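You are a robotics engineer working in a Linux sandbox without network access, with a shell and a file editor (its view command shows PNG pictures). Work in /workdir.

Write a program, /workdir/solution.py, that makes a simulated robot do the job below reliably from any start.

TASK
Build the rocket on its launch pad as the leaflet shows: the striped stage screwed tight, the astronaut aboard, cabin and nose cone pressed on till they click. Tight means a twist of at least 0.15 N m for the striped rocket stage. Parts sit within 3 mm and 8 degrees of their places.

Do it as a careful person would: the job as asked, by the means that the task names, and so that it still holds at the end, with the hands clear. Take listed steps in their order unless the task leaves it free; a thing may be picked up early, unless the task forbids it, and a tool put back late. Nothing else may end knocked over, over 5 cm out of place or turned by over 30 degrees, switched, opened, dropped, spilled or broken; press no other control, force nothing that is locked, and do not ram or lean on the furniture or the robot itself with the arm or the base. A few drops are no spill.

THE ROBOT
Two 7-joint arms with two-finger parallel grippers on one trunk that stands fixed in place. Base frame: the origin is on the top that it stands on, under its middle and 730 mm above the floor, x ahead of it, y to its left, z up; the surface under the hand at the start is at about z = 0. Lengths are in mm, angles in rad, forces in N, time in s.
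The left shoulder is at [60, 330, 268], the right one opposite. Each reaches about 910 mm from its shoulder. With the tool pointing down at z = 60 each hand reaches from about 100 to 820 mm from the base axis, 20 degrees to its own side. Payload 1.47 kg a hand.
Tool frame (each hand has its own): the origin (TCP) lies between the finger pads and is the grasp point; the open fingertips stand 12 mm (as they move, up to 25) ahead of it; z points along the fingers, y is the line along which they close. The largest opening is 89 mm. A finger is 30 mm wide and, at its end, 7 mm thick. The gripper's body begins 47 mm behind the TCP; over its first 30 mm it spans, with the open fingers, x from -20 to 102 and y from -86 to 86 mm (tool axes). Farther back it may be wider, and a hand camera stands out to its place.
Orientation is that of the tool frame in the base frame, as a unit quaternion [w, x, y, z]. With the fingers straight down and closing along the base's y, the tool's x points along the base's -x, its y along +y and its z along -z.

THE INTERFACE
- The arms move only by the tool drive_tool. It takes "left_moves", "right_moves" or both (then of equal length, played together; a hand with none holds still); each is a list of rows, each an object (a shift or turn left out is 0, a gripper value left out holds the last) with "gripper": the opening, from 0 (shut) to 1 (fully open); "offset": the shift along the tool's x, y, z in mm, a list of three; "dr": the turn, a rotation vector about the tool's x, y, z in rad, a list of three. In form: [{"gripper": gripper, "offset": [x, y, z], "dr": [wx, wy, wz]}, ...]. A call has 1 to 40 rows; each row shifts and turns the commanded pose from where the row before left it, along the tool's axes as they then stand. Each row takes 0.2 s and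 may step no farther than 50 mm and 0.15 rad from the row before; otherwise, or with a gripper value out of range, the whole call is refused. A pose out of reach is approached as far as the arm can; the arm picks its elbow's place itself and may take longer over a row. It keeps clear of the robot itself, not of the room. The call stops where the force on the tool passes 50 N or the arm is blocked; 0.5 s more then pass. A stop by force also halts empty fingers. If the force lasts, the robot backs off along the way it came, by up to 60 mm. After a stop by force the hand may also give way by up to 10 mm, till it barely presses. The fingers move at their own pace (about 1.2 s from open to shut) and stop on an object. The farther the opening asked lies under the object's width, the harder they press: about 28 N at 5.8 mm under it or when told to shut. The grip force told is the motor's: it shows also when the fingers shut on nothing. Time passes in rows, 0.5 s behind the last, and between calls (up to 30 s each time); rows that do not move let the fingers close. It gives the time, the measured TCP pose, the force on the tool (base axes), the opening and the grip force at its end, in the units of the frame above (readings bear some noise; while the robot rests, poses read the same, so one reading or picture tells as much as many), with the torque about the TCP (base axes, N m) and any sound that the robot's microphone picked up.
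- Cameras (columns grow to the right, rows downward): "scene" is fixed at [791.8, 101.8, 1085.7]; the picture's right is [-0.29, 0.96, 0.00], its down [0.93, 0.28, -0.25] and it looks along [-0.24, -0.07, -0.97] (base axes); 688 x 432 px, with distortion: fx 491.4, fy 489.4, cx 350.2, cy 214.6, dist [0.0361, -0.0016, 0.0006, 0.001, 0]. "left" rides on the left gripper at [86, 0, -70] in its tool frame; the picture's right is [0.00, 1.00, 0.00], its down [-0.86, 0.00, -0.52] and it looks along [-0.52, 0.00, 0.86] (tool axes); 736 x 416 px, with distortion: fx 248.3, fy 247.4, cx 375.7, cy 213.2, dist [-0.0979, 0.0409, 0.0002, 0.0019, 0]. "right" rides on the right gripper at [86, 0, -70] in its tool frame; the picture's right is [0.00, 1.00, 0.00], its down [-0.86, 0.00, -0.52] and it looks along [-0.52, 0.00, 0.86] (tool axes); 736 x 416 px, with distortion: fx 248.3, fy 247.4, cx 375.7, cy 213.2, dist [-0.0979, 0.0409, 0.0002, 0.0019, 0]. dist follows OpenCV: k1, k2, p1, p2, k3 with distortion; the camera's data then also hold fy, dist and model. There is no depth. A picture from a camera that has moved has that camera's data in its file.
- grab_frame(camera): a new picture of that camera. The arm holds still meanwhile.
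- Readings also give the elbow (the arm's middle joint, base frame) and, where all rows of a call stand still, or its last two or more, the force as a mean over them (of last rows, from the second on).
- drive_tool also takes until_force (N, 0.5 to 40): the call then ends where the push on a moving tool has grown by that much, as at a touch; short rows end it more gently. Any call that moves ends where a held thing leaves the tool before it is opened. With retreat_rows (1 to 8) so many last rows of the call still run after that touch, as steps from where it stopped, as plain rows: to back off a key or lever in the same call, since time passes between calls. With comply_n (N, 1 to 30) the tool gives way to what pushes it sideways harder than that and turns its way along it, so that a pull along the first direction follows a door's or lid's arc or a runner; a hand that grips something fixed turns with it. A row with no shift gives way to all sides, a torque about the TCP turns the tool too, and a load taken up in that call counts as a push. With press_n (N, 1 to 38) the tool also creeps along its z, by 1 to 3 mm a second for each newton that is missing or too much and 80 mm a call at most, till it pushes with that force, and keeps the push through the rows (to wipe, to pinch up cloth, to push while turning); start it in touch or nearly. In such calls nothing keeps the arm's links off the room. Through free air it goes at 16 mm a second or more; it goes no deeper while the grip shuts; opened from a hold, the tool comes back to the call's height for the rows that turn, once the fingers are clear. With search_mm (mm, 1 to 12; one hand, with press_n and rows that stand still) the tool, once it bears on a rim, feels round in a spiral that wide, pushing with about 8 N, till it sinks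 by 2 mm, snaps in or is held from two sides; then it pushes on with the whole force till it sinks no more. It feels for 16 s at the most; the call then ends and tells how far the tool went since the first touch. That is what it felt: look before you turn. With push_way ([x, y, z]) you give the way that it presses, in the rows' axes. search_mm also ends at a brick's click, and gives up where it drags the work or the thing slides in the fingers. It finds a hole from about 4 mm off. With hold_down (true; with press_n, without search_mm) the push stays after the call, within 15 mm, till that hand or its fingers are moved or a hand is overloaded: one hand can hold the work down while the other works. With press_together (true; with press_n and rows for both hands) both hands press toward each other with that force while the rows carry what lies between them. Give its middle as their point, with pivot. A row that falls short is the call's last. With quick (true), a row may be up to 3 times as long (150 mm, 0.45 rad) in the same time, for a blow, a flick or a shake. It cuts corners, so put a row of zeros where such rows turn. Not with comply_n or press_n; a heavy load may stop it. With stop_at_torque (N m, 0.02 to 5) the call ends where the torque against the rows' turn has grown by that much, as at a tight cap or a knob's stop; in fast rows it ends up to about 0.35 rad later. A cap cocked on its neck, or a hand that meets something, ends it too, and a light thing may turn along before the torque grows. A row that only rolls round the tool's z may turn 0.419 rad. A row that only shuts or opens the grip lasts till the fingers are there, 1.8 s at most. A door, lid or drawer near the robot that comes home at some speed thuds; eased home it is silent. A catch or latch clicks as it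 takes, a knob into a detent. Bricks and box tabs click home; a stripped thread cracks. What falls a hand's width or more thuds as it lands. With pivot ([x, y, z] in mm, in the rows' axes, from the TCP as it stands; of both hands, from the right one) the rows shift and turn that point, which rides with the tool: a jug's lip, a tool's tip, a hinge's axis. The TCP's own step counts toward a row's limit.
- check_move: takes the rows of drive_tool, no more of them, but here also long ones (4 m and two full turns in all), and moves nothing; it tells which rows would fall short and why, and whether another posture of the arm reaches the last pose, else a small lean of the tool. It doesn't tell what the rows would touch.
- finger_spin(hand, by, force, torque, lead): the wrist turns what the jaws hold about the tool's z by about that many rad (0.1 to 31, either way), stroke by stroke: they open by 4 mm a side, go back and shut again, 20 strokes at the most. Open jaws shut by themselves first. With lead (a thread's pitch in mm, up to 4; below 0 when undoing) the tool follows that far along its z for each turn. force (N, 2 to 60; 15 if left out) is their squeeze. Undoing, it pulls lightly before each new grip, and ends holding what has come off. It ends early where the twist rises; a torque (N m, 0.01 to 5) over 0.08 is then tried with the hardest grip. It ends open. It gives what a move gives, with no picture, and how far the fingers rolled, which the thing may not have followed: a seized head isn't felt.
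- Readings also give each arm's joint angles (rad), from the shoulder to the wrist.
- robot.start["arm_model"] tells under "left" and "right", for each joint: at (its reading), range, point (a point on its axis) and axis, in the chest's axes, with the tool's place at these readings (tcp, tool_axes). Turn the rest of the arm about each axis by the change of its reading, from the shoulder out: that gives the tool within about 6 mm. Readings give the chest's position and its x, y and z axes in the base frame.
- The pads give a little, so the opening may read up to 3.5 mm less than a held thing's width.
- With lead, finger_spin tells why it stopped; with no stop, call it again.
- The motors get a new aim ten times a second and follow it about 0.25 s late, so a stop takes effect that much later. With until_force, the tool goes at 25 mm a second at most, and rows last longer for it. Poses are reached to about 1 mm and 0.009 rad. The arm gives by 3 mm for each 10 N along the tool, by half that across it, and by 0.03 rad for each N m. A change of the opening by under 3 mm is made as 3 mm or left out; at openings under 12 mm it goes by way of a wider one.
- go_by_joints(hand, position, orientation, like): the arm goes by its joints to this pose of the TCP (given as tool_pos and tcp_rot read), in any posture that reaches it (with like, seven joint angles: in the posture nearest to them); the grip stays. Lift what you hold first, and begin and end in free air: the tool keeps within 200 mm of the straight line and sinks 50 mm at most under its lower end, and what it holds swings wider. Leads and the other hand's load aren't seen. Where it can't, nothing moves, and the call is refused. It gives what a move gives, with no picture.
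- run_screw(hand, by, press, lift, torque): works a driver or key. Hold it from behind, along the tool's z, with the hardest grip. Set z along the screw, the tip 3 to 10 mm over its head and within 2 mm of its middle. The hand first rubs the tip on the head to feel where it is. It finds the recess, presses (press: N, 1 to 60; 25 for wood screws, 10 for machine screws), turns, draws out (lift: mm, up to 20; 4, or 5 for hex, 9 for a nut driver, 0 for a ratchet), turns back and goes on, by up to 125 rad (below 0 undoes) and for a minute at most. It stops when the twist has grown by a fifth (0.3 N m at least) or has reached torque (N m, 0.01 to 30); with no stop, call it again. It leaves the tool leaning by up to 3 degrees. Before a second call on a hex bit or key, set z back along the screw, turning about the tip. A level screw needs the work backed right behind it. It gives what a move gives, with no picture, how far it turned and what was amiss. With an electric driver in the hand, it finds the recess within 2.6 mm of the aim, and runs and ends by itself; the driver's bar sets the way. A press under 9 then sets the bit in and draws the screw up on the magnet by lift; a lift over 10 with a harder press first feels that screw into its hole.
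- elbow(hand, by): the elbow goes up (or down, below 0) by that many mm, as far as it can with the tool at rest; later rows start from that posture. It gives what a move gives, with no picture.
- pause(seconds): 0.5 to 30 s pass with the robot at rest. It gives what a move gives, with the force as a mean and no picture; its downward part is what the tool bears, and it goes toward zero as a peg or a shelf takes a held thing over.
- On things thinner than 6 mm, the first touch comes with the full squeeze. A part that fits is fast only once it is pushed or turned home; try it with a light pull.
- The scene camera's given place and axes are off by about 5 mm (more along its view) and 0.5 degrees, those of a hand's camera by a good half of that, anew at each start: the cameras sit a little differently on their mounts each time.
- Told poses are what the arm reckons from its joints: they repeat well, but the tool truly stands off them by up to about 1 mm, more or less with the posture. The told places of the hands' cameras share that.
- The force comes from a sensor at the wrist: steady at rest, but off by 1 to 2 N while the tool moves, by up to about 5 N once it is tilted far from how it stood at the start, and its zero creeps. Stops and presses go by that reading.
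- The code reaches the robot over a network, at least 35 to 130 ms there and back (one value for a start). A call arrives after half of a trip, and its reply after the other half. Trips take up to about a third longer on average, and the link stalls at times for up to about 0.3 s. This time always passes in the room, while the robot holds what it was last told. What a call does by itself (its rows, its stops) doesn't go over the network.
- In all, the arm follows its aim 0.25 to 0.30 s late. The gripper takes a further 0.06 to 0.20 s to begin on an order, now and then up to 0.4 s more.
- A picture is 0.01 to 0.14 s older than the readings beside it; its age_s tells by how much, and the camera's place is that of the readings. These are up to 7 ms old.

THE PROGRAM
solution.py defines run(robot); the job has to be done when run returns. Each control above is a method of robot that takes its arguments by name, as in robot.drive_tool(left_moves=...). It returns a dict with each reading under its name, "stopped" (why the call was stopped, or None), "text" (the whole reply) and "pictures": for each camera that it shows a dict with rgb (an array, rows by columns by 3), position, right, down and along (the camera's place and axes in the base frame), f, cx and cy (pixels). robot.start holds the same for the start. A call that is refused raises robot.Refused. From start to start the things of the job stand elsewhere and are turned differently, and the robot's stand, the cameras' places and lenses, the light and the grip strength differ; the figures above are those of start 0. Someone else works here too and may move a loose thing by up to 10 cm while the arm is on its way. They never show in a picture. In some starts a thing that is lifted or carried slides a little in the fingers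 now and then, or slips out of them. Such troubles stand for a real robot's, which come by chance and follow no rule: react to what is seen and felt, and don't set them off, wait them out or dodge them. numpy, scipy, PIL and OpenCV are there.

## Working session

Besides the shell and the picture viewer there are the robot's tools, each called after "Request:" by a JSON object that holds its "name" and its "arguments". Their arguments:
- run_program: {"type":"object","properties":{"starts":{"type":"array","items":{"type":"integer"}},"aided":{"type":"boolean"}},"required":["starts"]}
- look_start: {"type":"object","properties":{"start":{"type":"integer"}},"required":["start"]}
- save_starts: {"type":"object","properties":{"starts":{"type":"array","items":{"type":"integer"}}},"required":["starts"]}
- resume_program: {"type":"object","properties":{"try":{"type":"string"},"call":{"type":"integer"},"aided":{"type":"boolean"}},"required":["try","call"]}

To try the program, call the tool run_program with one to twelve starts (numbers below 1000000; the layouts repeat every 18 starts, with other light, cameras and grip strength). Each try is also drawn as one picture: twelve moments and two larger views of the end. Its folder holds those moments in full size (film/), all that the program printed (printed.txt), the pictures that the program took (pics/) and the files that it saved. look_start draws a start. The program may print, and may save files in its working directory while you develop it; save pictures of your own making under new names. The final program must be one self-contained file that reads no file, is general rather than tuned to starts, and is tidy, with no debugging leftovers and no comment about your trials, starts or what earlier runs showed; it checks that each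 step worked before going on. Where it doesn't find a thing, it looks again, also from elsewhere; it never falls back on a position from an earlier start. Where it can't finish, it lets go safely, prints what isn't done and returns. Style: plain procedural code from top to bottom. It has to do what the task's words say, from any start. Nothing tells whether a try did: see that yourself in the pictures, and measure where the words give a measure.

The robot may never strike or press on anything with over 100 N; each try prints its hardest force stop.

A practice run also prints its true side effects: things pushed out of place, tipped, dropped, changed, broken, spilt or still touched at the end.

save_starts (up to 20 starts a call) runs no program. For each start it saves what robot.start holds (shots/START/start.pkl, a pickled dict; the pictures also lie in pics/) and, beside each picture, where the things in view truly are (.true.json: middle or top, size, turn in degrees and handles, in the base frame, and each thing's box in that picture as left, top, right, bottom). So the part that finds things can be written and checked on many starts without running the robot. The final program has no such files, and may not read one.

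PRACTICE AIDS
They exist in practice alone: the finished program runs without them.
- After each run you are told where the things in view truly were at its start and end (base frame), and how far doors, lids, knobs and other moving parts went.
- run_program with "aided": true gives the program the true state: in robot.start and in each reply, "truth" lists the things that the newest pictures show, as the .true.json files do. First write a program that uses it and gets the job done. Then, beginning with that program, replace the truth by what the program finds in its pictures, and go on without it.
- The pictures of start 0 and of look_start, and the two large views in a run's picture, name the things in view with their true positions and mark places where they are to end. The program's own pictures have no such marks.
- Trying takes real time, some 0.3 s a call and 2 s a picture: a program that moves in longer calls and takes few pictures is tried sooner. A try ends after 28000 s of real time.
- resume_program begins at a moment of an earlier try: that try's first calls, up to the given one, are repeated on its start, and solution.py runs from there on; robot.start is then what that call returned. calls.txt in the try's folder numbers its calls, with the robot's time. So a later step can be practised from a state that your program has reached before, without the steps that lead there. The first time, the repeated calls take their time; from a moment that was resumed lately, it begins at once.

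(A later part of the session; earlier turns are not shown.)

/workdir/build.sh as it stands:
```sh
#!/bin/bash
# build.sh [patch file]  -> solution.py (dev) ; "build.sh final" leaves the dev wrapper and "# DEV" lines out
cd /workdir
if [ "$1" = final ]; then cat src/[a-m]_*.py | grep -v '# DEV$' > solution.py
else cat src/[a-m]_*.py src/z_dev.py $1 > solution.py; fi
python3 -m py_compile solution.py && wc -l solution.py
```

```bash
cd /workdir; bash build.sh final; python3 tmp/lint.py; cp solution.py old/final_047.py; rm -rf old/src_0345; cp -r src old/src_0345; grep -n "print(" solution.py; grep -n -i -E "DEV|truth|open\(|pickle|start [0-9]" solution.py; grep -n "#" solution.py | grep -v -- "-----"
```

```text
2151 solution.py
unused ['run'] dups set()
undefined outline_places {'fft'}
longest 135
2122:                print(trouble)
2134:            print(f"{step.__name__} {name}: {trouble}")
2150:        print(trouble)
2151:    print("Not done:", ", ".join(f"{step.__name__} {name}" for step, name in STEPS[done:]) or "nothing")
314:# The outline of an open finger as the hand's camera sees it: lines in the tool frame, with the way out of the finger.
485:# Balls that cover the links: the joint that each rides on, two shifts (along which joint's axis, how far) and the radius.
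929:# The ranges of each paint's warmth (red over blue), tint (green over both) and lightness, as
930:# logarithms of their ratios to the table's.
943:# For each kind of part: the leans of its axis in which it can rest, the turn about that axis that
944:# leaves it as it was (0 for any), and the paint that it is first noticed by.
956:# What stands flat on the table and is found by its outline alone, with the turn that leaves that outline as it was.
961:# Steps (shift and turn) that shake a doubtful fit out of a wrong match: they tip a part about its foot, or shift it.
1306:# Rounds of places that each hand looks at, on its own side of the table: x, y and the camera's heading.
1500:# For each kind of part: its width between the pads; the point that it is put on by and how far the
1501:# fingertips go past that point; and the height on its axis that it is turned over by.
1513:LYING = {"nose": 2.0, "nozzle": 1.97}  # how far the axis of a lying cone is from upright
1514:FIN_SPAN = 45  # from the back of a fin's rib to its outer edge
1515:HAND_OVER = 13  # how much higher a fin is taken from the other hand
1516:FIN_STANCE = spin(-0.58, Y)  # a loose fin stands on its tip and the foot of its rib
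1803:# For each kind of part: the part that guides it, its seat in that part's frame, and how far over the
1804:# seat it enters, is held from all sides, and is in.
```

```bash
cd /workdir; cat src/d_vision.py src/e_arms.py | grep -v '# DEV$'
```

```text
# ------------------------------------------------------------------------------------ pictures

def make_view(picture, camera):
    """What is kept of a picture. A hand camera's place is reckoned from the tool's, as the arm's moves are."""
    u, _, v = np.linalg.svd(np.array([picture["right"], picture["down"], picture["along"]], float).T)
    told = frame(picture["position"], u @ v)
    rgb = cv2.GaussianBlur(np.asarray(picture["rgb"], np.float32), (0, 0), 0.6)
    view = dict(camera=camera, told=told, rgb=rgb, focal=np.array([picture["f"], picture.get("fy", picture["f"])]),
                centre=np.array([picture["cx"], picture["cy"]]), dist=picture.get("dist", np.zeros(5)), blockers=[])
    if camera in HANDS:
        view["tool"] = frame(STATE["now"][camera + "_tool_pos"], told[:3, :3] @ CAMERA_MOUNT[:3, :3].T)
        view["told"] = view["tool"] @ CAMERA_MOUNT
        view["blockers"] = [(FINGER, view["tool"] @ pose, -1.2) for pose in finger_poses(finger_gap(camera))]
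    mask_robot(view)
    return view


def camera_pose(view):
    return view["told"] @ STATE["mount error"][view["camera"]]


def project(view, points):
    local = carry(inverse(camera_pose(view)), points)
    x, y = (local[..., k] / np.maximum(local[..., 2], 1) for k in (0, 1))
    k1, k2, p1, p2, k3 = view["dist"]
    square = np.minimum(x * x + y * y, 4)
    radial = 1 + square * (k1 + square * (k2 + square * k3))
    bent = [x * radial + 2 * p1 * x * y + p2 * (square + 2 * x * x), y * radial + p1 * (square + 2 * y * y) + 2 * p2 * x * y]
    return np.stack(bent, -1) * view["focal"] + view["centre"]


def in_picture(view, pixels, margin=3):
    """Which pixels lie in the picture and are not taken by the palm or the other arm."""
    rows, columns = view["rgb"].shape[:2]
    u, v = (np.clip(pixels[..., k], 0, size - 1).astype(int) for k, size in enumerate((columns, rows)))
    return (u > margin) & (v > margin) & (u < columns - margin) & (v < rows - margin) & (view["unobstructed"][v, u] > 0)


def sample(image, pixels):
    pixels = pixels.astype(np.float32).reshape(len(pixels), -1, 2)
    return cv2.remap(image, pixels[..., 0], pixels[..., 1], cv2.INTER_LINEAR, borderMode=cv2.BORDER_REPLICATE)


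def seen_outline(view, shape, pose, others=(), riders=()):
    """The visible points of a shape's outline, with their directions. Others may hide it. Riders are
    shapes that go with it, with their poses in its frame."""
    eye, seen = camera_pose(view)[:3, 3], []
    group = [(shape, pose, 0.4)] + [(rider, pose @ offset, 0.4) for rider, offset in riders]
    for member, place, _ in group:
        points, tangents = outline(member, carry(inverse(place), eye))
        points, tangents = carry(place, points), tangents @ place[:3, :3].T
        keep = in_picture(view, project(view, points)) & (np.abs((unit(eye - points) * tangents).sum(1)) < 0.97)
        seen.append(np.hstack([points, tangents])[keep])
    seen = np.vstack(seen)
    seen = seen[~hidden(seen[:, :3], eye, [*view["blockers"], *group, *others])]
    return seen[:, :3], seen[:, 3:]


def match_edges(view, points, tangents, reach):
    """Looks across the outline for the picture's edges. Gives for each point the pixels that it
    moves across its edge for a mm along x, y and z, the pixels to that edge and its clearness."""
    if len(points) == 0:
        return np.zeros((0, 3)), np.zeros(0), np.zeros(0)
    pixels = project(view, points[:, None] + 0.1 * np.vstack([np.zeros(3), np.eye(3)]))
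    slopes = (pixels[:, 1:] - pixels[:, :1]) / 0.1
    along = unit(np.einsum("ni,nij->nj", tangents, slopes))
    across = along[:, ::-1] * [1, -1]
    offsets = np.arange(-reach - 1, reach + 1.1, 0.5)
    line = pixels[:, :1] + offsets[:, None] * across[:, None]
    before, after = (sample(view["rgb"], line + side * along[:, None]) for side in (-0.8, 0.8))
    colour = (before + after) / 2
    change = np.linalg.norm(colour[:, 2:] - colour[:, :-2], axis=2)
    clean = change - 0.6 * np.linalg.norm(after - before, axis=2)[:, 1:-1]
    contrast = np.maximum(clean - 1.0, 0) / (0.035 * colour[:, 1:-1].mean(2) + 3.5)
    peak = (change[:, 1:-1] >= change[:, :-2]) & (change[:, 1:-1] > change[:, 2:])
    clearness = (contrast / (contrast + 1))[:, 1:-1] * peak
    best = np.argmax(clearness * np.exp(-0.9 * (offsets[2:-2] / reach) ** 2), 1)
    rows = np.arange(len(points))
    a, b, c = (change[rows, best + k] for k in range(3))
    distance = offsets[2:-2][best] + np.clip(0.25 * (a - c) / np.minimum(a - 2 * b + c, -1e-6), -0.25, 0.25)
    return np.einsum("nij,nj->ni", slopes, across), distance, clearness[rows, best]


def edge_rows(view, points, tangents, reach, about):
    """Weighted equations for a step of the outline: its shift, and its turn about a point."""
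    slopes, distance, clearness = match_edges(view, points, tangents, reach)
    weight = clearness / (1 + (distance / (0.4 * reach)) ** 2) / (0.4 + 0.25 * reach)
    return np.hstack([slopes, np.cross(points - about, slopes)]) * weight[:, None], distance * weight


def fit(shape, pose, views, reaches, slack, axes=np.eye(3), others=(), riders=()):
    """Moves a shape till its outline lies on the edges in the views, which are looked for within
    each reach in turn. The slack tells how far it may be from the given pose, along and about the axes."""
    stiffness = np.kron(np.eye(2), axes.T) / np.array(slack)[:, None]
    gone = np.zeros(6)
    for reach in reaches:
        seen = [(view, carry(inverse(pose), points), tangents @ pose[:3, :3])
                for view in views for points, tangents in [seen_outline(view, shape, pose, others, riders)]]
        for _ in range(2):
            middle = carry(pose, shape["middle"])
            blocks = [edge_rows(view, carry(pose, points), tangents @ pose[:3, :3].T, reach, middle)
                      for view, points, tangents in seen]
            blocks.append((stiffness, -stiffness @ gone))
            step = np.linalg.lstsq(np.vstack([b[0] for b in blocks]), np.concatenate([b[1] for b in blocks]), rcond=None)[0]
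            pose, gone = moved(pose, step, middle), gone + step
    return pose


def scan(shape, pose, views, changes, others=(), riders=()):
    """Of some changes to a shape's pose, in its own frame, the one that lays its outline on the most edges. Gives that pose."""
    scores, choices = np.zeros(len(changes)), pose @ changes
    for view in views:
        points, tangents = seen_outline(view, shape, pose, others, riders)
        some = slice(None, None, len(points) // 300 + 1)
        ends = [carry(inverse(pose), points[some] + step * tangents[some]) for step in (0, 0.1)]
        for first in range(0, len(choices) * bool(len(points)), 500):
            chunk = choices[first:first + 500]
            pixels, ahead = (project(view, end @ chunk[:, :3, :3].transpose(0, 2, 1) + chunk[:, None, :3, 3]) for end in ends)
            along = unit(ahead - pixels)
            left, right, before, after = (sample(view["rgb"], pixels + side * way)
                                          for way in (along[..., ::-1] * [1, -1], along) for side in (1.2, -1.2))
            change = np.linalg.norm(left - right, axis=2) - np.linalg.norm(before - after, axis=2)
            contrast = np.maximum(change - 1, 0) / (0.035 * left.mean(2) + 3.5)
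            scores[first:first + 500] += (contrast / (contrast + 1) * in_picture(view, pixels)).sum(1)
    return choices[scores.argmax()]


# ---------------------------------------------------------------------------------------- arms

JOINT_STIFFNESS = np.array([1.5, 1.5, 1.0, 1.0, 1.0, 0.8, 0.8]) * 1e6
TOOL_GIVE = np.array([0.12, 0.12, 0.25])
SHOULDER = 63
TABLE_MIDDLE = np.array([420.0, 0.0, 0.0])

# Balls that cover the links: the joint that each rides on, two shifts (along which joint's axis, how far) and the radius.
ARM_BALLS = np.array([(6, 6, 0, 5, 0, 52), (6, 6, -45, 5, 0, 50), (6, 6, -88, 5, 0, 50), (5, 6, 35, 5, 0, 50), (5, 4, 0, 5, 0, 62),
                      (5, 4, 0, 5, -62, 50), (5, 4, -70, 5, -66, 50), (5, 4, -140, 5, -45, 50), (5, 4, -90, 5, 0, 62),
                      (5, 4, -175, 5, 0, 70), (5, 4, -260, 5, 0, 78), (3, 3, -45, 4, 15, 70), (3, 3, 45, 4, 15, 70),
                      (1, 2, 117, 1, 0, 80), (1, 2, 205, 1, 0, 80), (1, 2, 293, 1, 0, 80)])
SHOULDER_BALLS = np.array([(1, 2, up, 1, inward, SHOULDER) for up, inward in ((0, 62), (45, 64), (90, 58), (135, 35))])


class Trouble(Exception):
    """A step that did not work."""


def arm_chain(hand, joints):
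    """Tool poses, and a point on each joint's axis with that axis, for rows of joint angles."""
    model = STATE["arms"][hand]
    rotation, origin = np.tile(np.eye(3), (len(joints), 1, 1)), np.tile(STATE["chest"], (len(joints), 1))
    points, axes = [], []
    for point, axis, angle in zip(np.array(model["point"]), unit(model["axis"]), (joints - model["at"]).T):
        points.append(rotation @ point + origin)
        axes.append(rotation @ axis)
        cross = np.cross(np.eye(3), axis)
        rotation = rotation @ (np.eye(3) + np.sin(angle)[:, None, None] * cross + (1 - np.cos(angle))[:, None, None] * (cross @ cross))
        origin = points[-1] - rotation @ point
    tools = np.tile(np.eye(4), (len(joints), 1, 1))
    tools[:, :3, :3], tools[:, :3, 3] = rotation @ np.array(model["tool_axes"]).T, rotation @ model["tcp"] + origin
    return tools, np.stack(points, 1), np.stack(axes, 1)


def solve_joints(hand, goals, joints, rounds=30, margin=1.0):
    """Joint angles for tool poses, from first guesses whose third joint stays. Also gives how
    awkward each posture is: infinite if it misses its goal or lies at a limit or a singularity."""
    joints, free = joints.copy(), [0, 1, 3, 4, 5, 6]
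    for _ in range(rounds):
        tools, points, axes = arm_chain(hand, joints)
        miss = np.hstack([(goals - tools)[:, :3, 3] / 300, turn_vector(goals[:, :3, :3] @ tools[:, :3, :3].transpose(0, 2, 1))])
        slopes = np.concatenate([np.cross(axes, tools[:, None, :3, 3] - points) / 300, axes], 2)[:, free]
        step = np.linalg.solve(slopes @ slopes.transpose(0, 2, 1) + 2e-3 * np.eye(6), slopes @ miss[..., None])[..., 0]
        joints[:, free] += step * np.minimum(1, 0.5 / (np.abs(step).max(1, keepdims=True) + 1e-9))
    joints[:, ::2] = wrap(joints[:, ::2])
    low, high = np.array(STATE["arms"][hand]["range"]).T
    room = np.minimum(joints - low, high - joints).min(1)
    agility = np.linalg.svd(slopes, compute_uv=False)[:, -1]
    cost = (0.6 * np.abs(joints[:, 2]) + 0.25 * np.abs(joints[:, 4]) + 0.1 * joints[:, 6] ** 2 + 4 * np.maximum(0.6 - room, 0)
            + 12 * np.maximum(0.25 - agility, 0) + np.maximum(450 - points[:, 3, 2], 0) / 150)
    easy = (room > 0.16 * margin) & (agility > 0.04 + 0.04 * margin) & (joints[:, 3] > 0.5 * margin)
    return joints, np.where(easy & (np.abs(miss).max(1) < 2e-3), cost, np.inf)


def other_hand(hand):
    return HANDS[hand == "left"]


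def shoulder_of(hand):
    return STATE["chest"] + STATE["arms"][hand]["point"][0]


def joint_angles(hand):
    return np.array(STATE["now"][hand + "_joint angles"], float)


def roll_sense(hand):
    """Whether the last joint counts with the tool's z (1) or against it (-1)."""
    model = STATE["arms"][hand]
    return np.sign(np.dot(model["axis"][6], model["tool_axes"][2]))


def finger_gap(hand):
    return STATE["now"][hand + "_finger_gap"]


def link_balls(points, axes, table):
    """Centres and radii of the balls of a table, for rows of joint places. The left arm mirrors the right."""
    joint, along, across = table[:, [0, 1, 3]].T.astype(int)
    return points[:, joint] + (table[:, 2:3] * axes[:, along] + table[:, 4:5] * axes[:, across]) * axes[:, :1, 2:], table[:, 5]


def arm_balls(hand, joints, gap, load=None):
    """Centres and radii of balls that cover the hand, a load, the forearm and, last, the upper arm, for rows of joint angles."""
    tools, points, axes = arm_chain(hand, joints)
    balls = hand_balls(gap)
    if load:
        spots = carry(load[1], load[0]["spots"])
        balls = np.vstack([balls, np.c_[spots, np.ones(len(spots))][::len(spots) // 40 + 1]])
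    centres, radii = link_balls(points, axes, ARM_BALLS)
    return np.hstack([balls[:, :3] @ tools[:, :3, :3].transpose(0, 2, 1) + tools[:, None, :3, 3], centres]), np.r_[balls[:, 3], radii]


def shoulder_balls(hand, joints):
    return link_balls(*arm_chain(hand, joints)[1:], SHOULDER_BALLS)[0]


def clearances(hand, joints, gap=None, load=None, spare=()):
    """For rows of joint angles, the distances from the arm to the table, to the other arm and to
    each thing that is not spared."""
    centres, radii = arm_balls(hand, joints, finger_gap(hand) if gap is None else gap, load)
    other = other_hand(hand)
    theirs, sizes = arm_balls(other, joint_angles(other)[None], finger_gap(other))
    theirs = list(zip(theirs[0, sizes > 10], sizes[sizes > 10]))
    theirs += [(centre, SHOULDER) for centre in shoulder_balls(other, joint_angles(other)[None])[0]]
    apart = [(np.linalg.norm(centres - centre, axis=-1) - radii - size - 15).min(1) for centre, size in theirs]
    for side, height in itertools.product(HANDS, (-90, -40, 10)):
        distances = np.linalg.norm(centres - shoulder_of(side) - height * Z, axis=-1) - radii - SHOULDER - 10
        apart.append(distances[:, :-3 if side == hand else None].min(1))
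    result = [(centres[..., 2] - radii * np.where(radii > 50, 1.4, 1)).min(1), np.min(apart, 0)]
    for name, thing in STATE["things"].items():
        if name not in spare and name not in STATE["held"].values():
            local = carry(inverse(thing["pose"]), centres)
            near = np.linalg.norm(local - thing["shape"]["middle"], axis=-1) < thing["shape"]["radius"] + radii + 60
            distance = np.full(near.shape, 200.0)
            distance[near] = -depth(thing["shape"], local[near])
            result.append((distance - radii).min(1))
    return np.array(result).T


def clearance(hand, joints, gap=None, load=None, spare=()):
    return clearances(hand, joints, gap, load, spare).min()


def misgivings(hand, joints):
    """The added cost of postures that are like one that was not reached, or that bring the shoulder's
    bulge near the leaflet, there or on the way. Till the leaflet is found, the bulge is kept from the front."""
    cost = np.zeros(len(joints))
    for side, posture in STATE["not reached"]:
        cost += 30 * (side == hand) * np.exp(-((joints - posture)[:, :6] ** 2).sum(1) / 0.15)
    if "leaflet" not in STATE["things"]:
        return cost + 10 * np.maximum(0.1 - joints[:, 0], 0)
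    for share, weight in ((0.2, 0.4), (0.4, 0.4), (0.6, 0.4), (0.8, 0.4), (1, 1)):
        centres = shoulder_balls(hand, share * joints + (1 - share) * joint_angles(hand))
        room = -depth(SHAPES["leaflet"], carry(inverse(pose_of("leaflet")), centres)).max(1) - SHOULDER
        cost += weight * (np.maximum(10 - room, 0) / 4) ** 2
    return cost


def postures(hand, goals, gap=None, load=None, spare=(), least=10):
    """The best posture for each tool pose and its cost, which grows as the clearance shrinks."""
    goals = np.array(goals)
    model = STATE["arms"][hand]
    wrists = goals[:, :3, 3] - 220 * goals[:, :3, 2] - shoulder_of(hand)
    bearing = np.arctan2(wrists[:, 1], wrists[:, 0]) * model["axis"][0][2]
    best, costs = np.zeros((len(goals), 7)), np.full(len(goals), np.inf)
    for elbow, roll, bend in ((0, 0, 1.2), (0, 0, -0.8), (0, 1.4, 1.1), (0, -1.4, 1.1), (0.7, 0.5, 1.2), (-0.7, -0.5, 1.2),
                              (0.7, -1, 1), (-0.7, 1, 1), (-1.2, 0.6, 1.2), (1.2, -0.6, 1.2)):
        open_ = np.flatnonzero(costs > 1.0)
        if len(open_) == 0:
            break
        seeds = np.tile([0, 0.3, elbow, 1.9, roll, bend, 0.0], (len(open_), 1))
        seeds[:, 0] = bearing[open_] - elbow
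        twist = arm_chain(hand, seeds)[0][:, :3, :3].transpose(0, 2, 1) @ goals[open_, :3, :3]
        seeds[:, 6] = np.arctan2(twist[:, 1, 0] - twist[:, 0, 1], twist[:, 0, 0] + twist[:, 1, 1]) * roll_sense(hand)
        joints, cost = solve_joints(hand, goals[open_], seeds)
        good = cost < costs[open_]
        if good.any():
            room = clearances(hand, joints[good], gap, load, spare)
            tightness = np.where(room < least, np.inf, (np.maximum(least + 12 - room, 0) / 8) ** 2).sum(1)
            cost[good] += tightness + misgivings(hand, joints[good])
        better = cost < costs[open_]
        best[open_[better]], costs[open_[better]] = joints[better], cost[better]
    return best, costs


def between(start, end, shares):
    """Poses on the straight way from one pose to another."""
    twist = turn_vector(end[:3, :3] @ start[:3, :3].T)
    return np.array([frame(start[:3, 3] + s * (end - start)[:3, 3], turn(s * twist) @ start[:3, :3]) for s in shares])


def straight_way(hand, joints, end):
    """The postures along a straight move of the tool, or None if the arm can't follow it."""
    start = arm_chain(hand, joints[None])[0][0]
    count = int(np.linalg.norm((end - start)[:3, 3]) / 12) + 2
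    way, cost = solve_joints(hand, between(start, end, np.linspace(0, 1, count + 1)[1:]), np.tile(joints, (count, 1)), 12, 0.3)
    return way if np.isfinite(cost).all() and np.abs(np.diff(np.vstack([joints, way]), axis=0)).max() < 0.35 else None


def act(control, **arguments):
    STATE["now"] = getattr(STATE["robot"], control)(**arguments)
    STATE["clicks"] += "snap" in STATE["now"]["text"]
    for hand, name in STATE["held"].items():
        if name:
            thing = STATE["things"][name]
            if hand + "_moves" in arguments or arguments.get("hand") == hand:
                thing["pose"] = told_pose(hand) @ thing["in hand"]
            if "left the tool" in STATE["now"]["text"] or finger_gap(hand) < 0.4 * thing["width"]:
                STATE["held"][hand], STATE["aim"][hand], thing["fallen"] = None, told_pose(hand), True
                raise Trouble(f"the {name} slipped out of the {hand} hand")
    return STATE["now"]


def told_pose(hand):
    w, x, y, z = STATE["now"][hand + "_tcp_rot"]
    return frame(STATE["now"][hand + "_tool_pos"], Rotation.from_quat([x, y, z, w]).as_matrix())


def drive(hand, goal, pace=40.0, twist=0.12, **options):
    """Moves the tool straight to a pose, by pace mm and twist rad a row at most. Gives the reply."""
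    start = STATE["aim"][hand]
    length, angle = np.linalg.norm((goal - start)[:3, 3]), np.linalg.norm(turn_vector(goal[:3, :3].T @ start[:3, :3]))
    count = int(max(length / pace, angle / twist)) + 1
    way = between(start, goal, np.linspace(0, 1, count + 1))
    steps = [inverse(a) @ b for a, b in zip(way, way[1:])]
    rows = [{"offset": step[:3, 3].tolist(), "dr": turn_vector(step[:3, :3]).tolist()} for step in steps]
    for first in range(0, count, 40):
        reply = act("drive_tool", **{hand + "_moves": rows[first:first + 40]}, **options)
        if reply["stopped"]:
            break
    told = told_pose(hand)
    line = unit((goal - start)[:3, 3])
    if reply["stopped"] and "on the row's line" in reply["stopped"]:
        share = line @ (told - start)[:3, 3] / (length + 1e-9)
        STATE["aim"][hand] = between(start, goal, [share])[0]
    elif reply["stopped"] or "press_n" in options:
        STATE["aim"][hand] = told
    else:
        STATE["aim"][hand] = goal
    return reply


def felt(hand):
    """The force and the torque on the tool, beyond what it bore when it last hung free."""
    return np.r_[STATE["now"][hand + "_wrist_force"], STATE["now"][hand + "_wrist_torque"]] - STATE["tare"][hand]


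def tare(hand):
    STATE["tare"][hand] = STATE["tare"][hand] + felt(hand)


def bear_down(hand, force, rounds=3):
    """Shifts the commanded pose till the tool pushes straight down with a force. The arm's joints
    give under it, which would otherwise push the work sideways."""
    for _ in range(rounds):
        excess = felt(hand)[:3] - force * Z
        if np.linalg.norm(excess) < 1.5:
            break
        (tool,), (points,), (axes,) = arm_chain(hand, joint_angles(hand)[None])
        levers = np.cross(axes, tool[:3, 3] - points)
        give = levers.T @ (levers / JOINT_STIFFNESS[:, None]) + tool[:3, :3] * TOOL_GIVE @ tool[:3, :3].T
        drive(hand, shift(*give @ excess) @ STATE["aim"][hand], 2)


def set_gap(hand, gap):
    """Opens or shuts the fingers. Gives the opening that they come to."""
    act("drive_tool", **{hand + "_moves": [{"gripper": float(np.clip(gap / FULL_GAP, 0, 1))}]})
    return finger_gap(hand)


def load_of(hand):
    name = STATE["held"][hand]
    return name and (STATE["things"][name]["shape"], STATE["things"][name]["in hand"])


def plan_travel(hand, goal, target):
    """The lowest free way to a pose and posture: straight up, over by the joints, straight down. In a cramped
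    place the upright legs slant toward the table's middle. Gives the poses and postures between the legs."""
    start, joints, load = STATE["aim"][hand], joint_angles(hand), load_of(hand)
    ends = [clearance(hand, q[None], load=load) for q in (joints, target)]
    for margin, slant in ((22, 0), (8, 0), (8, 0.002)):
        ways = [Z + slant * (TABLE_MIDDLE - pose[:3, 3]) * [1, 1, 0] for pose in (start, goal)]
        for height in (0, *range(int(min(start[2, 3], goal[2, 3])) + 25, 480, 25)):
            over = [shift(*max(height - pose[2, 3], 0) * way) @ pose for pose, way in zip((start, goal), ways)]
            legs = [straight_way(hand, q, top) if top[2, 3] > pose[2, 3] else q[None]
                    for q, pose, top in zip((joints, target), (start, goal), over)]
            if any(leg is None or clearance(hand, leg, load=load) < min(end, margin) - 2 for leg, end in zip(legs, ends)):
                continue
            across = np.linspace(legs[0][-1], legs[1][-1], int(np.abs(legs[0][-1] - legs[1][-1]).max() / 0.04) + 3)
            if clearance(hand, across, load=load) >= margin:
                return over, legs[1][-1]
    return None


def swing_over(hand, pose, posture):
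    """Goes by the joints to a pose and posture, in shorter hops if the whole way is refused. Tells whether it got there."""
    for hops in (1, 3, 8):
        way = np.linspace(joint_angles(hand), posture, hops + 1)[1:]
        try:
            for joints, stop in zip(way, [*arm_chain(hand, way)[0][:-1], pose]):
                x, y, z, w = Rotation.from_matrix(stop[:3, :3]).as_quat().tolist()
                reply = act("go_by_joints", hand=hand, position=stop[:3, 3].tolist(), orientation=[w, x, y, z], like=joints.tolist())
                STATE["aim"][hand] = told_pose(hand) if reply["stopped"] else stop
                if reply["stopped"]:
                    return False
            return True
        except STATE["robot"].Refused:
            continue
    return False


def travel(hand, goal, target):
    """Takes the hand to a pose and posture through free air. Where it can't go on, it turns back. Tells whether it got there."""
    plan = plan_travel(hand, goal, target)
    if plan is None:
        return False
    (first, second), posture = plan
    if first[2, 3] > STATE["aim"][hand][2, 3]:
        drive(hand, first)
    origin = STATE["aim"][hand], joint_angles(hand)
    if not swing_over(hand, second, posture):
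        swing_over(hand, *origin)
    elif second[2, 3] > goal[2, 3] and drive(hand, goal)["stopped"]:
        drive(hand, second)
    elif np.linalg.norm((told_pose(hand) - goal)[:3, 3]) < 4:
        return True
    STATE["not reached"].append((hand, target))
    return False


def pointing_down(position, yaw, pitch=0.0):
    """A tool pose whose camera looks along the heading yaw; pitch raises the camera's side."""
    return shift(*position) @ spin(yaw) @ spin(np.pi + pitch, Y)


def looking_at(point, distance, yaw, pitch=0.0):
    """The tool pose from which the hand's camera has a point in the middle of its picture."""
    return pointing_down(point, yaw, pitch) @ shift(*-carry(CAMERA_MOUNT, distance * Z))


def snap(camera):
    return make_view(STATE["robot"].grab_frame(camera=camera)["pictures"][camera], camera)


def begin(robot):
    STATE.update(robot=robot, now=robot.start, arms=robot.start["arm_model"], chest=np.array(robot.start["chest position"], float))
    for hand in HANDS:
        STATE["aim"][hand] = told_pose(hand)
```

Request:
{"name": "run_program", "arguments": {"starts": [312,313,314,315,316,317], "aided": false}}

```text
start 312: the program ran to its end; ended at 986 s after 588 calls; force stops 0; side effects: none; picture: runs/047_start312/film.png
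truly, at the start (base frame, mm): launch pad middle [480.0, -35.0, 52.0], turned 138.0 degrees; rocket nozzle middle [391.0, -416.0, 20.0], turned -137.0 degrees; slotted tail section middle [543.0, -451.0, 22.0], turned 118.0 degrees; locking ring middle [631.0, -207.0, 17.0], turned 28.0 degrees; rocket fin middle [587.0, 236.0, 43.0], turned 90.0 degrees; rocket fin middle [537.0, 236.0, 43.0], turned 90.0 degrees; rocket fin middle [487.0, 236.0, 43.0], turned 90.0 degrees; rocket fin middle [437.0, 236.0, 43.0], turned 90.0 degrees; astronaut figure middle [669.0, 110.0, 23.0], turned 63.0 degrees; striped rocket stage middle [385.0, -260.0, 41.0], turned 118.0 degrees; rocket cabin middle [685.0, 234.0, 26.0], turned 106.0 degrees; nose cone middle [535.0, 151.0, 20.0], turned 48.0 degrees; fin board middle [522.0, 297.0, 17.0], turned 90.0 degrees; hull board middle [491.0, -297.0, 6.0], turned 83.0 degrees; toy rocket leaflet middle [187.0, -49.0, 133.0], turned 87.0 degrees; green lead plug middle [281.0, 502.0, 7.0], turned 90.0 degrees
truly, at the end (base frame, mm): launch pad middle [390.0, -73.0, 52.0], turned 138.0 degrees; rocket nozzle middle [389.0, -73.0, 24.0], turned 6.0 degrees; slotted tail section middle [390.0, -73.0, 58.0], turned -132.0 degrees; locking ring middle [389.0, -73.0, 85.0], turned 154.0 degrees; rocket fin middle [363.0, -49.0, 49.0], turned 138.0 degrees; rocket fin middle [414.0, -46.0, 49.0], turned 48.0 degrees; rocket fin middle [366.0, -99.0, 49.0], turned -132.0 degrees; rocket fin middle [416.0, -97.0, 49.0], turned -42.0 degrees; striped rocket stage middle [390.0, -73.0, 118.0], turned 130.0 degrees; rocket cabin middle [390.0, -73.0, 160.0], turned 43.0 degrees; nose cone middle [390.0, -73.0, 208.0], turned 25.0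 degrees; hull board middle [491.0, -297.0, 6.0], turned 83.0 degrees; fin board middle [521.0, 297.0, 17.0], turned 90.0 degrees; toy rocket leaflet middle [187.0, -49.0, 133.0], turned 87.0 degrees
Not done: nothing

start 313: the program ran to its end; ended at 987 s after 560 calls; force stops 0; side effects: none; picture: runs/047_start313/film.png
truly, at the start (base frame, mm): launch pad middle [450.0, -60.0, 52.0], turned 90.0 degrees; rocket nozzle middle [686.0, -306.0, 18.0], turned -3.0 degrees; slotted tail section middle [603.0, -151.0, 22.0], turned -96.0 degrees; locking ring middle [369.0, -310.0, 13.0], turned -141.0 degrees; rocket fin middle [563.0, 192.0, 43.0], turned 93.0 degrees; rocket fin middle [513.0, 189.0, 43.0], turned 93.0 degrees; rocket fin middle [464.0, 187.0, 43.0], turned 93.0 degrees; rocket fin middle [414.0, 184.0, 43.0], turned 93.0 degrees; astronaut figure middle [609.0, -38.0, 23.0], turned 49.0 degrees; striped rocket stage middle [506.0, -173.0, 29.0], turned -174.0 degrees; rocket cabin middle [373.0, 290.0, 32.0], turned 163.0 degrees; nose cone middle [366.0, 62.0, 20.0], turned -161.0 degrees; toy rocket leaflet middle [218.0, -20.0, 133.0], turned 94.0 degrees; fin board middle [495.0, 250.0, 17.0], turned 93.0 degrees; hull board middle [516.0, -364.0, 6.0], turned 83.0 degrees
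truly, at the end (base frame, mm): launch pad middle [449.0, -60.0, 52.0], turned 90.0 degrees; rocket nozzle middle [449.0, -59.0, 24.0], turned 88.0 degrees; slotted tail section middle [450.0, -60.0, 58.0], turned -90.0 degrees; locking ring middle [449.0, -60.0, 85.0], turned -173.0 degrees; rocket fin middle [450.0, -25.0, 49.0], turned 90.0 degrees; rocket fin middle [414.0, -60.0, 49.0], turned 180.0 degrees; rocket fin middle [485.0, -61.0, 49.0], turned 0.0 degrees; rocket fin middle [450.0, -96.0, 49.0], turned -90.0 degrees; striped rocket stage middle [449.0, -60.0, 118.0], turned -161.0 degrees; rocket cabin middle [449.0, -60.0, 160.0], turned 119.0 degrees; nose cone middle [449.0, -60.0, 208.0], turned -79.0 degrees; green test lead middle [381.0, 490.0, 3.0]; green lead plug middle [281.0, 452.0, 7.0], turned 90.0 degrees; green lead plug middle [281.0, 528.0, 7.0], turned 90.0 degrees; orange lead plug middle [282.0, 588.0, 7.0], turned 90.0 degrees; fin board middle [495.0, 250.0, 17.0], turned 93.0 degrees
Not done: nothing

start 314: the program ran to its end; ended at 929 s after 541 calls; force stops 0; side effects: none; picture: runs/047_start314/film.png
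truly, at the start (base frame, mm): launch pad middle [466.0, -17.0, 52.0], turned -99.0 degrees; rocket nozzle middle [445.0, -208.0, 19.0], turned -176.0 degrees; slotted tail section middle [409.0, -455.0, 34.0], turned -70.0 degrees; locking ring middle [343.0, -302.0, 16.0], turned -63.0 degrees; rocket fin middle [536.0, 235.0, 43.0], turned 86.0 degrees; rocket fin middle [486.0, 238.0, 43.0], turned 86.0 degrees; rocket fin middle [437.0, 242.0, 43.0], turned 86.0 degrees; rocket fin middle [387.0, 245.0, 43.0], turned 86.0 degrees; astronaut figure middle [622.0, 156.0, 23.0], turned 59.0 degrees; striped rocket stage middle [660.0, -71.0, 29.0], turned 104.0 degrees; rocket cabin middle [590.0, 222.0, 32.0], turned -22.0 degrees; nose cone middle [597.0, 295.0, 31.0], turned -3.0 degrees; fin board middle [476.0, 300.0, 17.0], turned 86.0 degrees; toy rocket leaflet middle [184.0, 39.0, 133.0], turned 84.0 degrees; hull board middle [482.0, -348.0, 6.0], turned 84.0 degrees
truly, at the end (base frame, mm): launch pad middle [466.0, -18.0, 52.0], turned -100.0 degrees; rocket nozzle middle [467.0, -19.0, 24.0], turned 163.0 degrees; slotted tail section middle [467.0, -18.0, 58.0], turned -10.0 degrees; locking ring middle [467.0, -17.0, 85.0], turned -107.0 degrees; rocket fin middle [473.0, 17.0, 49.0], turned 80.0 degrees; rocket fin middle [431.0, -12.0, 49.0], turned 170.0 degrees; rocket fin middle [461.0, -53.0, 49.0], turned -100.0 degrees; rocket fin middle [502.0, -24.0, 49.0], turned -10.0 degrees; striped rocket stage middle [466.0, -18.0, 118.0], turned 111.0 degrees; rocket cabin middle [466.0, -18.0, 160.0], turned -41.0 degrees; nose cone middle [466.0, -18.0, 208.0], turned 58.0 degrees; hull board middle [482.0, -348.0, 6.0], turned 84.0 degrees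; green test lead middle [381.0, 540.0, 3.0]; green lead plug middle [281.0, 502.0, 7.0], turned 90.0 degrees; green lead plug middle [281.0, 578.0, 7.0], turned 90.0 degrees; orange lead plug middle [282.0, 638.0, 7.0], turned 90.0 degrees
Not done: nothing

start 315: the program ran to its end; ended at 810 s after 489 calls; force stops 0; side effects: none; picture: runs/047_start315/film.png
truly, at the start (base frame, mm): launch pad middle [480.0, 45.0, 52.0], turned 137.0 degrees; rocket nozzle middle [527.0, -367.0, 24.0], turned -160.0 degrees; slotted tail section middle [404.0, -152.0, 22.0], turned -54.0 degrees; locking ring middle [524.0, -114.0, 5.0], turned -34.0 degrees; rocket fin middle [562.0, 287.0, 43.0], turned 90.0 degrees; rocket fin middle [512.0, 287.0, 43.0], turned 90.0 degrees; rocket fin middle [462.0, 287.0, 43.0], turned 90.0 degrees; rocket fin middle [412.0, 287.0, 43.0], turned 90.0 degrees; astronaut figure middle [299.0, 312.0, 23.0], turned 78.0 degrees; striped rocket stage middle [333.0, -346.0, 41.0], turned -70.0 degrees; rocket cabin middle [528.0, 495.0, 20.0], turned -59.0 degrees; nose cone middle [336.0, 484.0, 19.0], turned 5.0 degrees; hull board middle [471.0, -307.0, 6.0], turned 85.0 degrees; fin board middle [496.0, 348.0, 17.0], turned 90.0 degrees; toy rocket leaflet middle [206.0, 43.0, 133.0], turned 89.0 degrees
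truly, at the end (base frame, mm): launch pad middle [480.0, 45.0, 52.0], turned 138.0 degrees; rocket nozzle middle [480.0, 45.0, 24.0], turned -104.0 degrees; slotted tail section middle [480.0, 45.0, 58.0], turned -42.0 degrees; locking ring middle [480.0, 45.0, 85.0], turned -36.0 degrees; rocket fin middle [454.0, 69.0, 49.0], turned 138.0 degrees; rocket fin middle [504.0, 71.0, 49.0], turned 48.0 degrees; rocket fin middle [457.0, 18.0, 49.0], turned -132.0 degrees; rocket fin middle [507.0, 21.0, 49.0], turned -42.0 degrees; striped rocket stage middle [480.0, 45.0, 118.0], turned -26.0 degrees; rocket cabin middle [480.0, 45.0, 160.0], turned -156.0 degrees; nose cone middle [480.0, 45.0, 208.0], turned 40.0 degrees; hull board middle [471.0, -307.0, 6.0], turned 85.0 degrees; toy rocket leaflet middle [206.0, 43.0, 133.0], turned 89.0 degrees; fin board middle [496.0, 348.0, 17.0], turned 90.0 degrees
Not done: nothing

start 316: the program ran to its end; ended at 1022 s after 615 calls; force stops 0; side effects: none; picture: runs/047_start316/film.png
truly, at the start (base frame, mm): launch pad middle [470.0, -77.0, 52.0], turned 126.0 degrees; rocket nozzle middle [649.0, -71.0, 12.0], turned 121.0 degrees; slotted tail section middle [292.0, -314.0, 22.0], turned -97.0 degrees; locking ring middle [624.0, -341.0, 12.0], turned -4.0 degrees; rocket fin middle [530.0, 177.0, 43.0], turned 89.0 degrees; rocket fin middle [480.0, 179.0, 43.0], turned 89.0 degrees; rocket fin middle [430.0, 180.0, 43.0], turned 89.0 degrees; rocket fin middle [380.0, 181.0, 43.0], turned 89.0 degrees; astronaut figure middle [388.0, 46.0, 23.0], turned 93.0 degrees; striped rocket stage middle [475.0, -524.0, 24.0], turned 174.0 degrees; rocket cabin middle [565.0,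 383.0, 20.0], turned -159.0 degrees; nose cone middle [407.0, 387.0, 23.0], turned 134.0 degrees; toy rocket leaflet middle [184.0, -17.0, 133.0], turned 96.0 degrees; hull board middle [468.0, -341.0, 6.0], turned 93.0 degrees; fin board middle [467.0, 240.0, 17.0], turned 89.0 degrees
truly, at the end (base frame, mm): launch pad middle [467.0, -79.0, 52.0], turned 126.0 degrees; rocket nozzle middle [468.0, -79.0, 24.0], turned 130.0 degrees; slotted tail section middle [467.0, -79.0, 58.0], turned -54.0 degrees; locking ring middle [468.0, -78.0, 85.0], turned 17.0 degrees; rocket fin middle [447.0, -50.0, 49.0], turned 126.0 degrees; rocket fin middle [496.0, -58.0, 49.0], turned 36.0 degrees; rocket fin middle [438.0, -100.0, 49.0], turned -144.0 degrees; rocket fin middle [488.0, -108.0, 49.0], turned -54.0 degrees; astronaut figure middle [468.0, -79.0, 175.0], turned 69.0 degrees; striped rocket stage middle [467.0, -79.0, 118.0], turned 165.0 degrees; rocket cabin middle [467.0, -79.0, 160.0], turned 109.0 degrees; nose cone middle [467.0, -79.0, 208.0], turned -147.0 degrees; toy rocket leaflet middle [184.0, -17.0, 133.0], turned 96.0 degrees; hull board middle [468.0, -341.0, 6.0], turned 93.0 degrees; fin board middle [465.0, 240.0, 17.0], turned 89.0 degrees
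put_on cabin: the cabin slipped out of the left hand
put_on nose: the nose slipped out of the left hand
Not done: nothing

start 317: the program ran to its end; ended at 970 s after 575 calls; force stops 0; side effects: none; picture: runs/047_start317/film.png
truly, at the start (base frame, mm): launch pad middle [462.0, -52.0, 52.0], turned 132.0 degrees; rocket nozzle middle [647.0, -424.0, 19.0], turned -77.0 degrees; slotted tail section middle [508.0, -307.0, 34.0], turned 173.0 degrees; locking ring middle [523.0, -466.0, 17.0], turned -25.0 degrees; rocket fin middle [560.0, 187.0, 43.0], turned 88.0 degrees; rocket fin middle [510.0, 189.0, 43.0], turned 88.0 degrees; rocket fin middle [460.0, 190.0, 43.0], turned 88.0 degrees; rocket fin middle [410.0, 191.0, 43.0], turned 88.0 degrees; astronaut figure middle [194.0, 226.0, 23.0], turned -58.0 degrees; striped rocket stage middle [375.0, -197.0, 29.0], turned 129.0 degrees; rocket cabin middle [440.0, 344.0, 32.0], turned -52.0 degrees; nose cone middle [593.0, 107.0, 25.0], turned 22.0 degrees; hull board middle [488.0, -381.0, 6.0], turned 97.0 degrees; fin board middle [497.0, 250.0, 17.0], turned 88.0 degrees; toy rocket leaflet middle [192.0, -35.0, 133.0], turned 93.0 degrees
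truly, at the end (base frame, mm): launch pad middle [461.0, -52.0, 52.0], turned 132.0 degrees; rocket nozzle middle [462.0, -53.0, 24.0], turned 77.0 degrees; slotted tail section middle [462.0, -52.0, 58.0], turned -139.0 degrees; locking ring middle [462.0, -52.0, 85.0], turned 68.0 degrees; rocket fin middle [438.0, -25.0, 49.0], turned 131.0 degrees; rocket fin middle [489.0, -29.0, 49.0], turned 41.0 degrees; rocket fin middle [435.0, -76.0, 49.0], turned -139.0 degrees; rocket fin middle [485.0, -79.0, 49.0], turned -49.0 degrees; striped rocket stage middle [461.0, -52.0, 118.0], turned 134.0 degrees; rocket cabin middle [461.0, -52.0, 160.0], turned -100.0 degrees; nose cone middle [461.0, -52.0, 208.0], turned 40.0 degrees; hull board middle [488.0, -381.0, 6.0], turned 97.0 degrees; green test lead middle [381.0, 490.0, 3.0]; green lead plug middle [281.0, 452.0, 7.0], turned 90.0 degrees; green lead plug middle [281.0, 528.0, 7.0], turned 90.0 degrees; orange lead plug middle [282.0, 588.0, 7.0], turned 90.0 degrees
Not done: nothing
```

View /workdir/runs/047_start312/film.png

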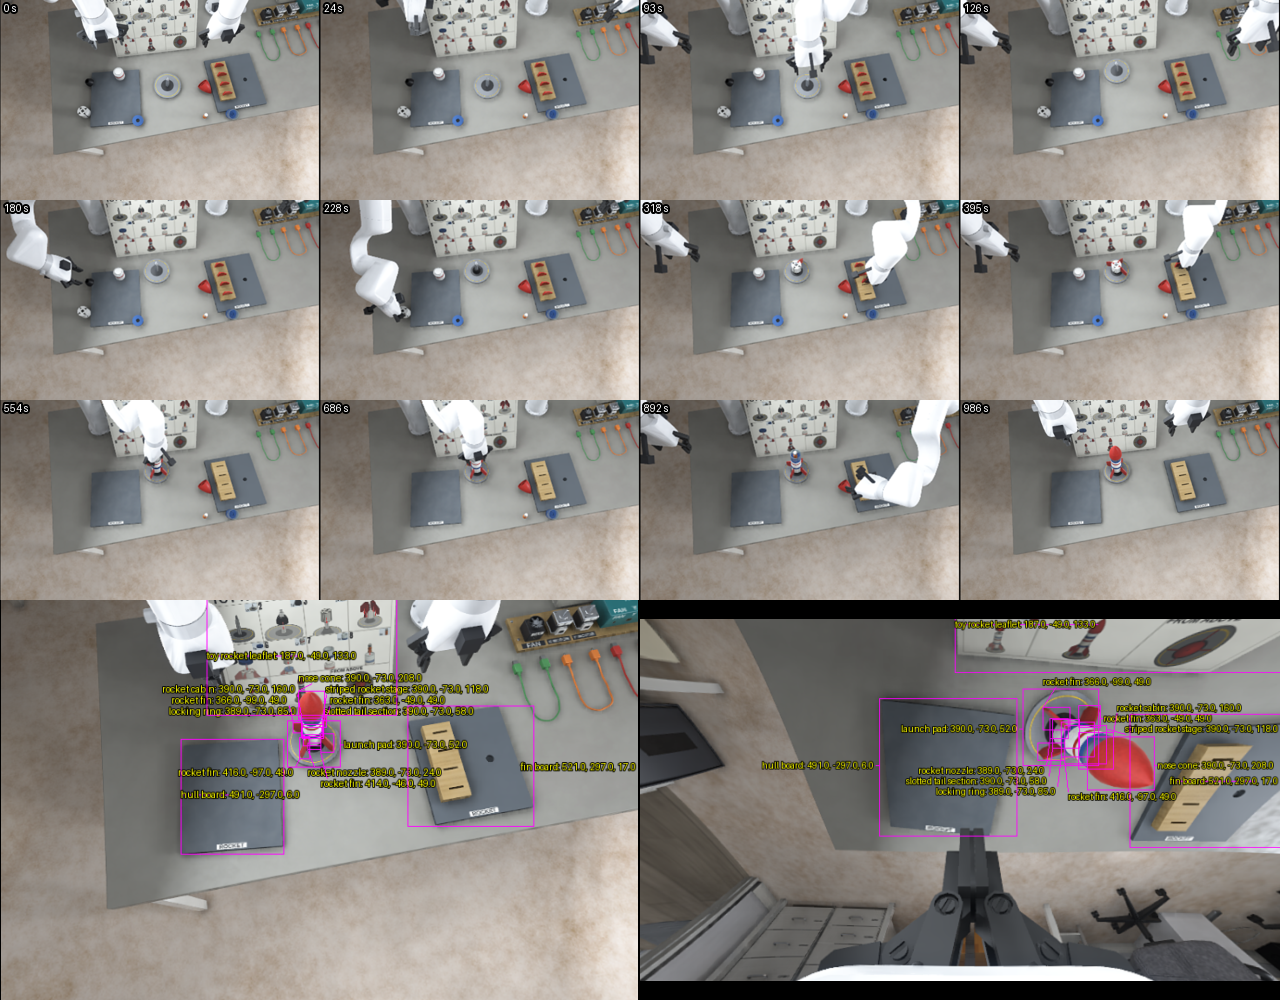

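```bash
cd /workdir; cat tmp/astro.py; cat tmp/strip.py; python3 tmp/astro.py 047; head -70 runs/047_start312/calls.txt | cut -c1-170; ls runs/047_start312/pics | head -60
```

```text
import cv2,glob,json,sys,numpy as np
# last picture from over the rocket with the tool at astronaut height + approach
run=sys.argv[1]; ims=[]
for d in sorted(glob.glob(f'runs/{run}_start*')):
    fs=sorted(glob.glob(d+'/pics/*.json'),key=lambda f:int(f.split('/')[-1].split('_')[0]))
    fs=[f for f in fs if 'scene' not in f]
    tools=[]
    for f in fs:
        j=json.load(open(f)); R=np.array([j['right'],j['down'],j['along']]).T
        M=np.array([[0,1,0],[-0.8559,0,-0.5172],[-0.5172,0,0.8559]]).T
        T=R@M.T; tools.append(np.array(j['position'])-T@[86,0,-70])
    tools=np.array(tools); c=tools[-1][:2]
    ks=[k for k in range(len(fs)) if np.linalg.norm(tools[k][:2]-c)<10]
    print(d,[(fs[k].split('/')[-1][:3],int(tools[k][2])) for k in ks[-9:]])
    k=[k for k in ks if 250<tools[k][2]<265]
    if not k: continue
    f=fs[k[-1]].replace('.json','.png')
    im=cv2.resize(cv2.imread(f)[90:300,290:470],None,fx=2.4,fy=2.4,interpolation=cv2.INTER_CUBIC)
    cv2.putText(im,d[-3:]+' '+f.split('/')[-1],(5,15),0,0.5,(0,255,255),1); ims.append(im)
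while len(ims)%3: ims.append(ims[0]*0)
cv2.imwrite('tmp/a.png',np.vstack([np.hstack(ims[k:k+3]) for k in range(0,len(ims),3)]))
import cv2,glob,json,sys,numpy as np
d,a,b=sys.argv[1],int(sys.argv[2]),int(sys.argv[3]); zoom=float(sys.argv[4]) if len(sys.argv)>4 else 1
num=lambda f:int(f.split('/')[-1].split('_')[0])
fs=sorted([f for f in glob.glob(f'runs/{d}/pics/*.png') if a<=num(f)<=b and 'scene' not in f],key=num); ims=[]
for f in fs:
    im=cv2.resize(cv2.imread(f)[100:340,265:495],None,fx=zoom,fy=zoom,interpolation=cv2.INTER_CUBIC)
    cv2.putText(im,f.split('/')[-1][:-4],(5,15),0,0.5,(0,255,255),1); ims.append(im)
n=int(1620/ims[0].shape[1])
while len(ims)%n: ims.append(ims[0]*0)
cv2.imwrite('tmp/a.png',np.vstack([np.hstack(ims[k:k+n]) for k in range(0,len(ims),n)]))
print(len(fs))
runs/047_start312 [('470', 181), ('513', 198), ('520', 224), ('525', 226), ('558', 252), ('564', 253), ('611', 241), ('620', 247), ('624', 312)]
runs/047_start313 [('437', 180), ('457', 197), ('467', 223), ('471', 227), ('506', 252), ('512', 256), ('587', 240), ('593', 247), ('596', 312)]
runs/047_start314 [('423', 179), ('445', 197), ('451', 224), ('455', 227), ('490', 256), ('496', 262), ('565', 240), ('571', 247), ('575', 312)]
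runs/047_start315 [('393', 181), ('415', 197), ('421', 223), ('425', 227), ('459', 251), ('466', 253), ('511', 241), ('517', 247), ('520', 312)]
runs/047_start316 [('462', 180), ('507', 198), ('514', 222), ('519', 226), ('554', 252), ('561', 254), ('635', 240), ('641', 247), ('645', 312)]
runs/047_start317 [('452', 179), ('473', 197), ('479', 223), ('483', 225), ('550', 252), ('556', 257), ('600', 240), ('606', 247), ('610', 311)]
1 1.2 s drive_tool
2 2.0 s drive_tool
3 5.9 s go_by_joints
4 9.8 s go_by_joints
5 9.9 s grab_frame
6 12.9 s go_by_joints
7 13.0 s grab_frame
8 16.1 s go_by_joints
9 16.2 s grab_frame
10 18.3 s go_by_joints
11 20.7 s go_by_joints
12 20.8 s grab_frame
13 23.9 s go_by_joints
14 23.9 s grab_frame
15 27.8 s go_by_joints
16 27.9 s grab_frame
17 29.2 s go_by_joints
18 29.3 s grab_frame
19 48.2 s go_by_joints
20 48.3 s grab_frame
21 50.5 s go_by_joints
22 52.8 s go_by_joints
23 52.9 s grab_frame
24 55.3 s go_by_joints
25 87.5 s go_by_joints
26 87.6 s grab_frame
27 89.0 s go_by_joints
28 89.0 s grab_frame
29 91.1 s go_by_joints
30 91.2 s grab_frame
31 92.9 s go_by_joints
32 93.0 s grab_frame
33 94.4 s go_by_joints
34 94.5 s grab_frame
35 96.5 s go_by_joints
36 99.2 s go_by_joints
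37 99.3 s grab_frame
38 101.3 s go_by_joints
39 101.4 s grab_frame
40 103.3 s go_by_joints
41 104.1 s drive_tool
42 104.2 s grab_frame
43 105.2 s drive_tool
44 107.0 s go_by_joints
45 107.0 s grab_frame
46 108.5 s go_by_joints
47 108.6 s grab_frame
48 117.3 s go_by_joints
49 119.1 s go_by_joints
50 119.1 s grab_frame
51 122.2 s go_by_joints
52 122.3 s grab_frame
53 125.6 s go_by_joints
54 125.7 s grab_frame
55 127.7 s go_by_joints
56 129.3 s go_by_joints
57 129.4 s grab_frame
58 132.5 s go_by_joints
59 132.6 s grab_frame
60 135.7 s go_by_joints
61 135.7 s grab_frame
62 137.3 s go_by_joints
63 137.4 s grab_frame
64 143.8 s go_by_joints
65 143.9 s grab_frame
66 145.9 s go_by_joints
67 146.0 s grab_frame
68 148.0 s go_by_joints
69 148.1 s grab_frame
70 150.0 s go_by_joints
000_left.json
000_left.png
000_right.json
000_right.png
000_scene.json
000_scene.png
006_left.json
006_left.png
009_left.json
009_left.png
011_left.json
011_left.png
015_right.json
015_right.png
018_right.json
018_right.png
020_right.json
020_right.png
023_scene.json
023_scene.png
026_left.json
026_left.png
029_right.json
029_right.png
034_left.json
034_left.png
036_left.json
036_left.png
038_left.json
038_left.png
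041_left.json
041_left.png
043_left.json
043_left.png
047_right.json
047_right.png
049_right.json
049_right.png
052_right.json
052_right.png
056_right.json
056_right.png
058_right.json
058_right.png
062_left.json
062_left.png
064_left.json
064_left.png
067_left.json
067_left.png
070_right.json
070_right.png
073_right.json
073_right.png
075_right.json
075_right.png
077_scene.json
077_scene.png
079_left.json
079_left.png
```

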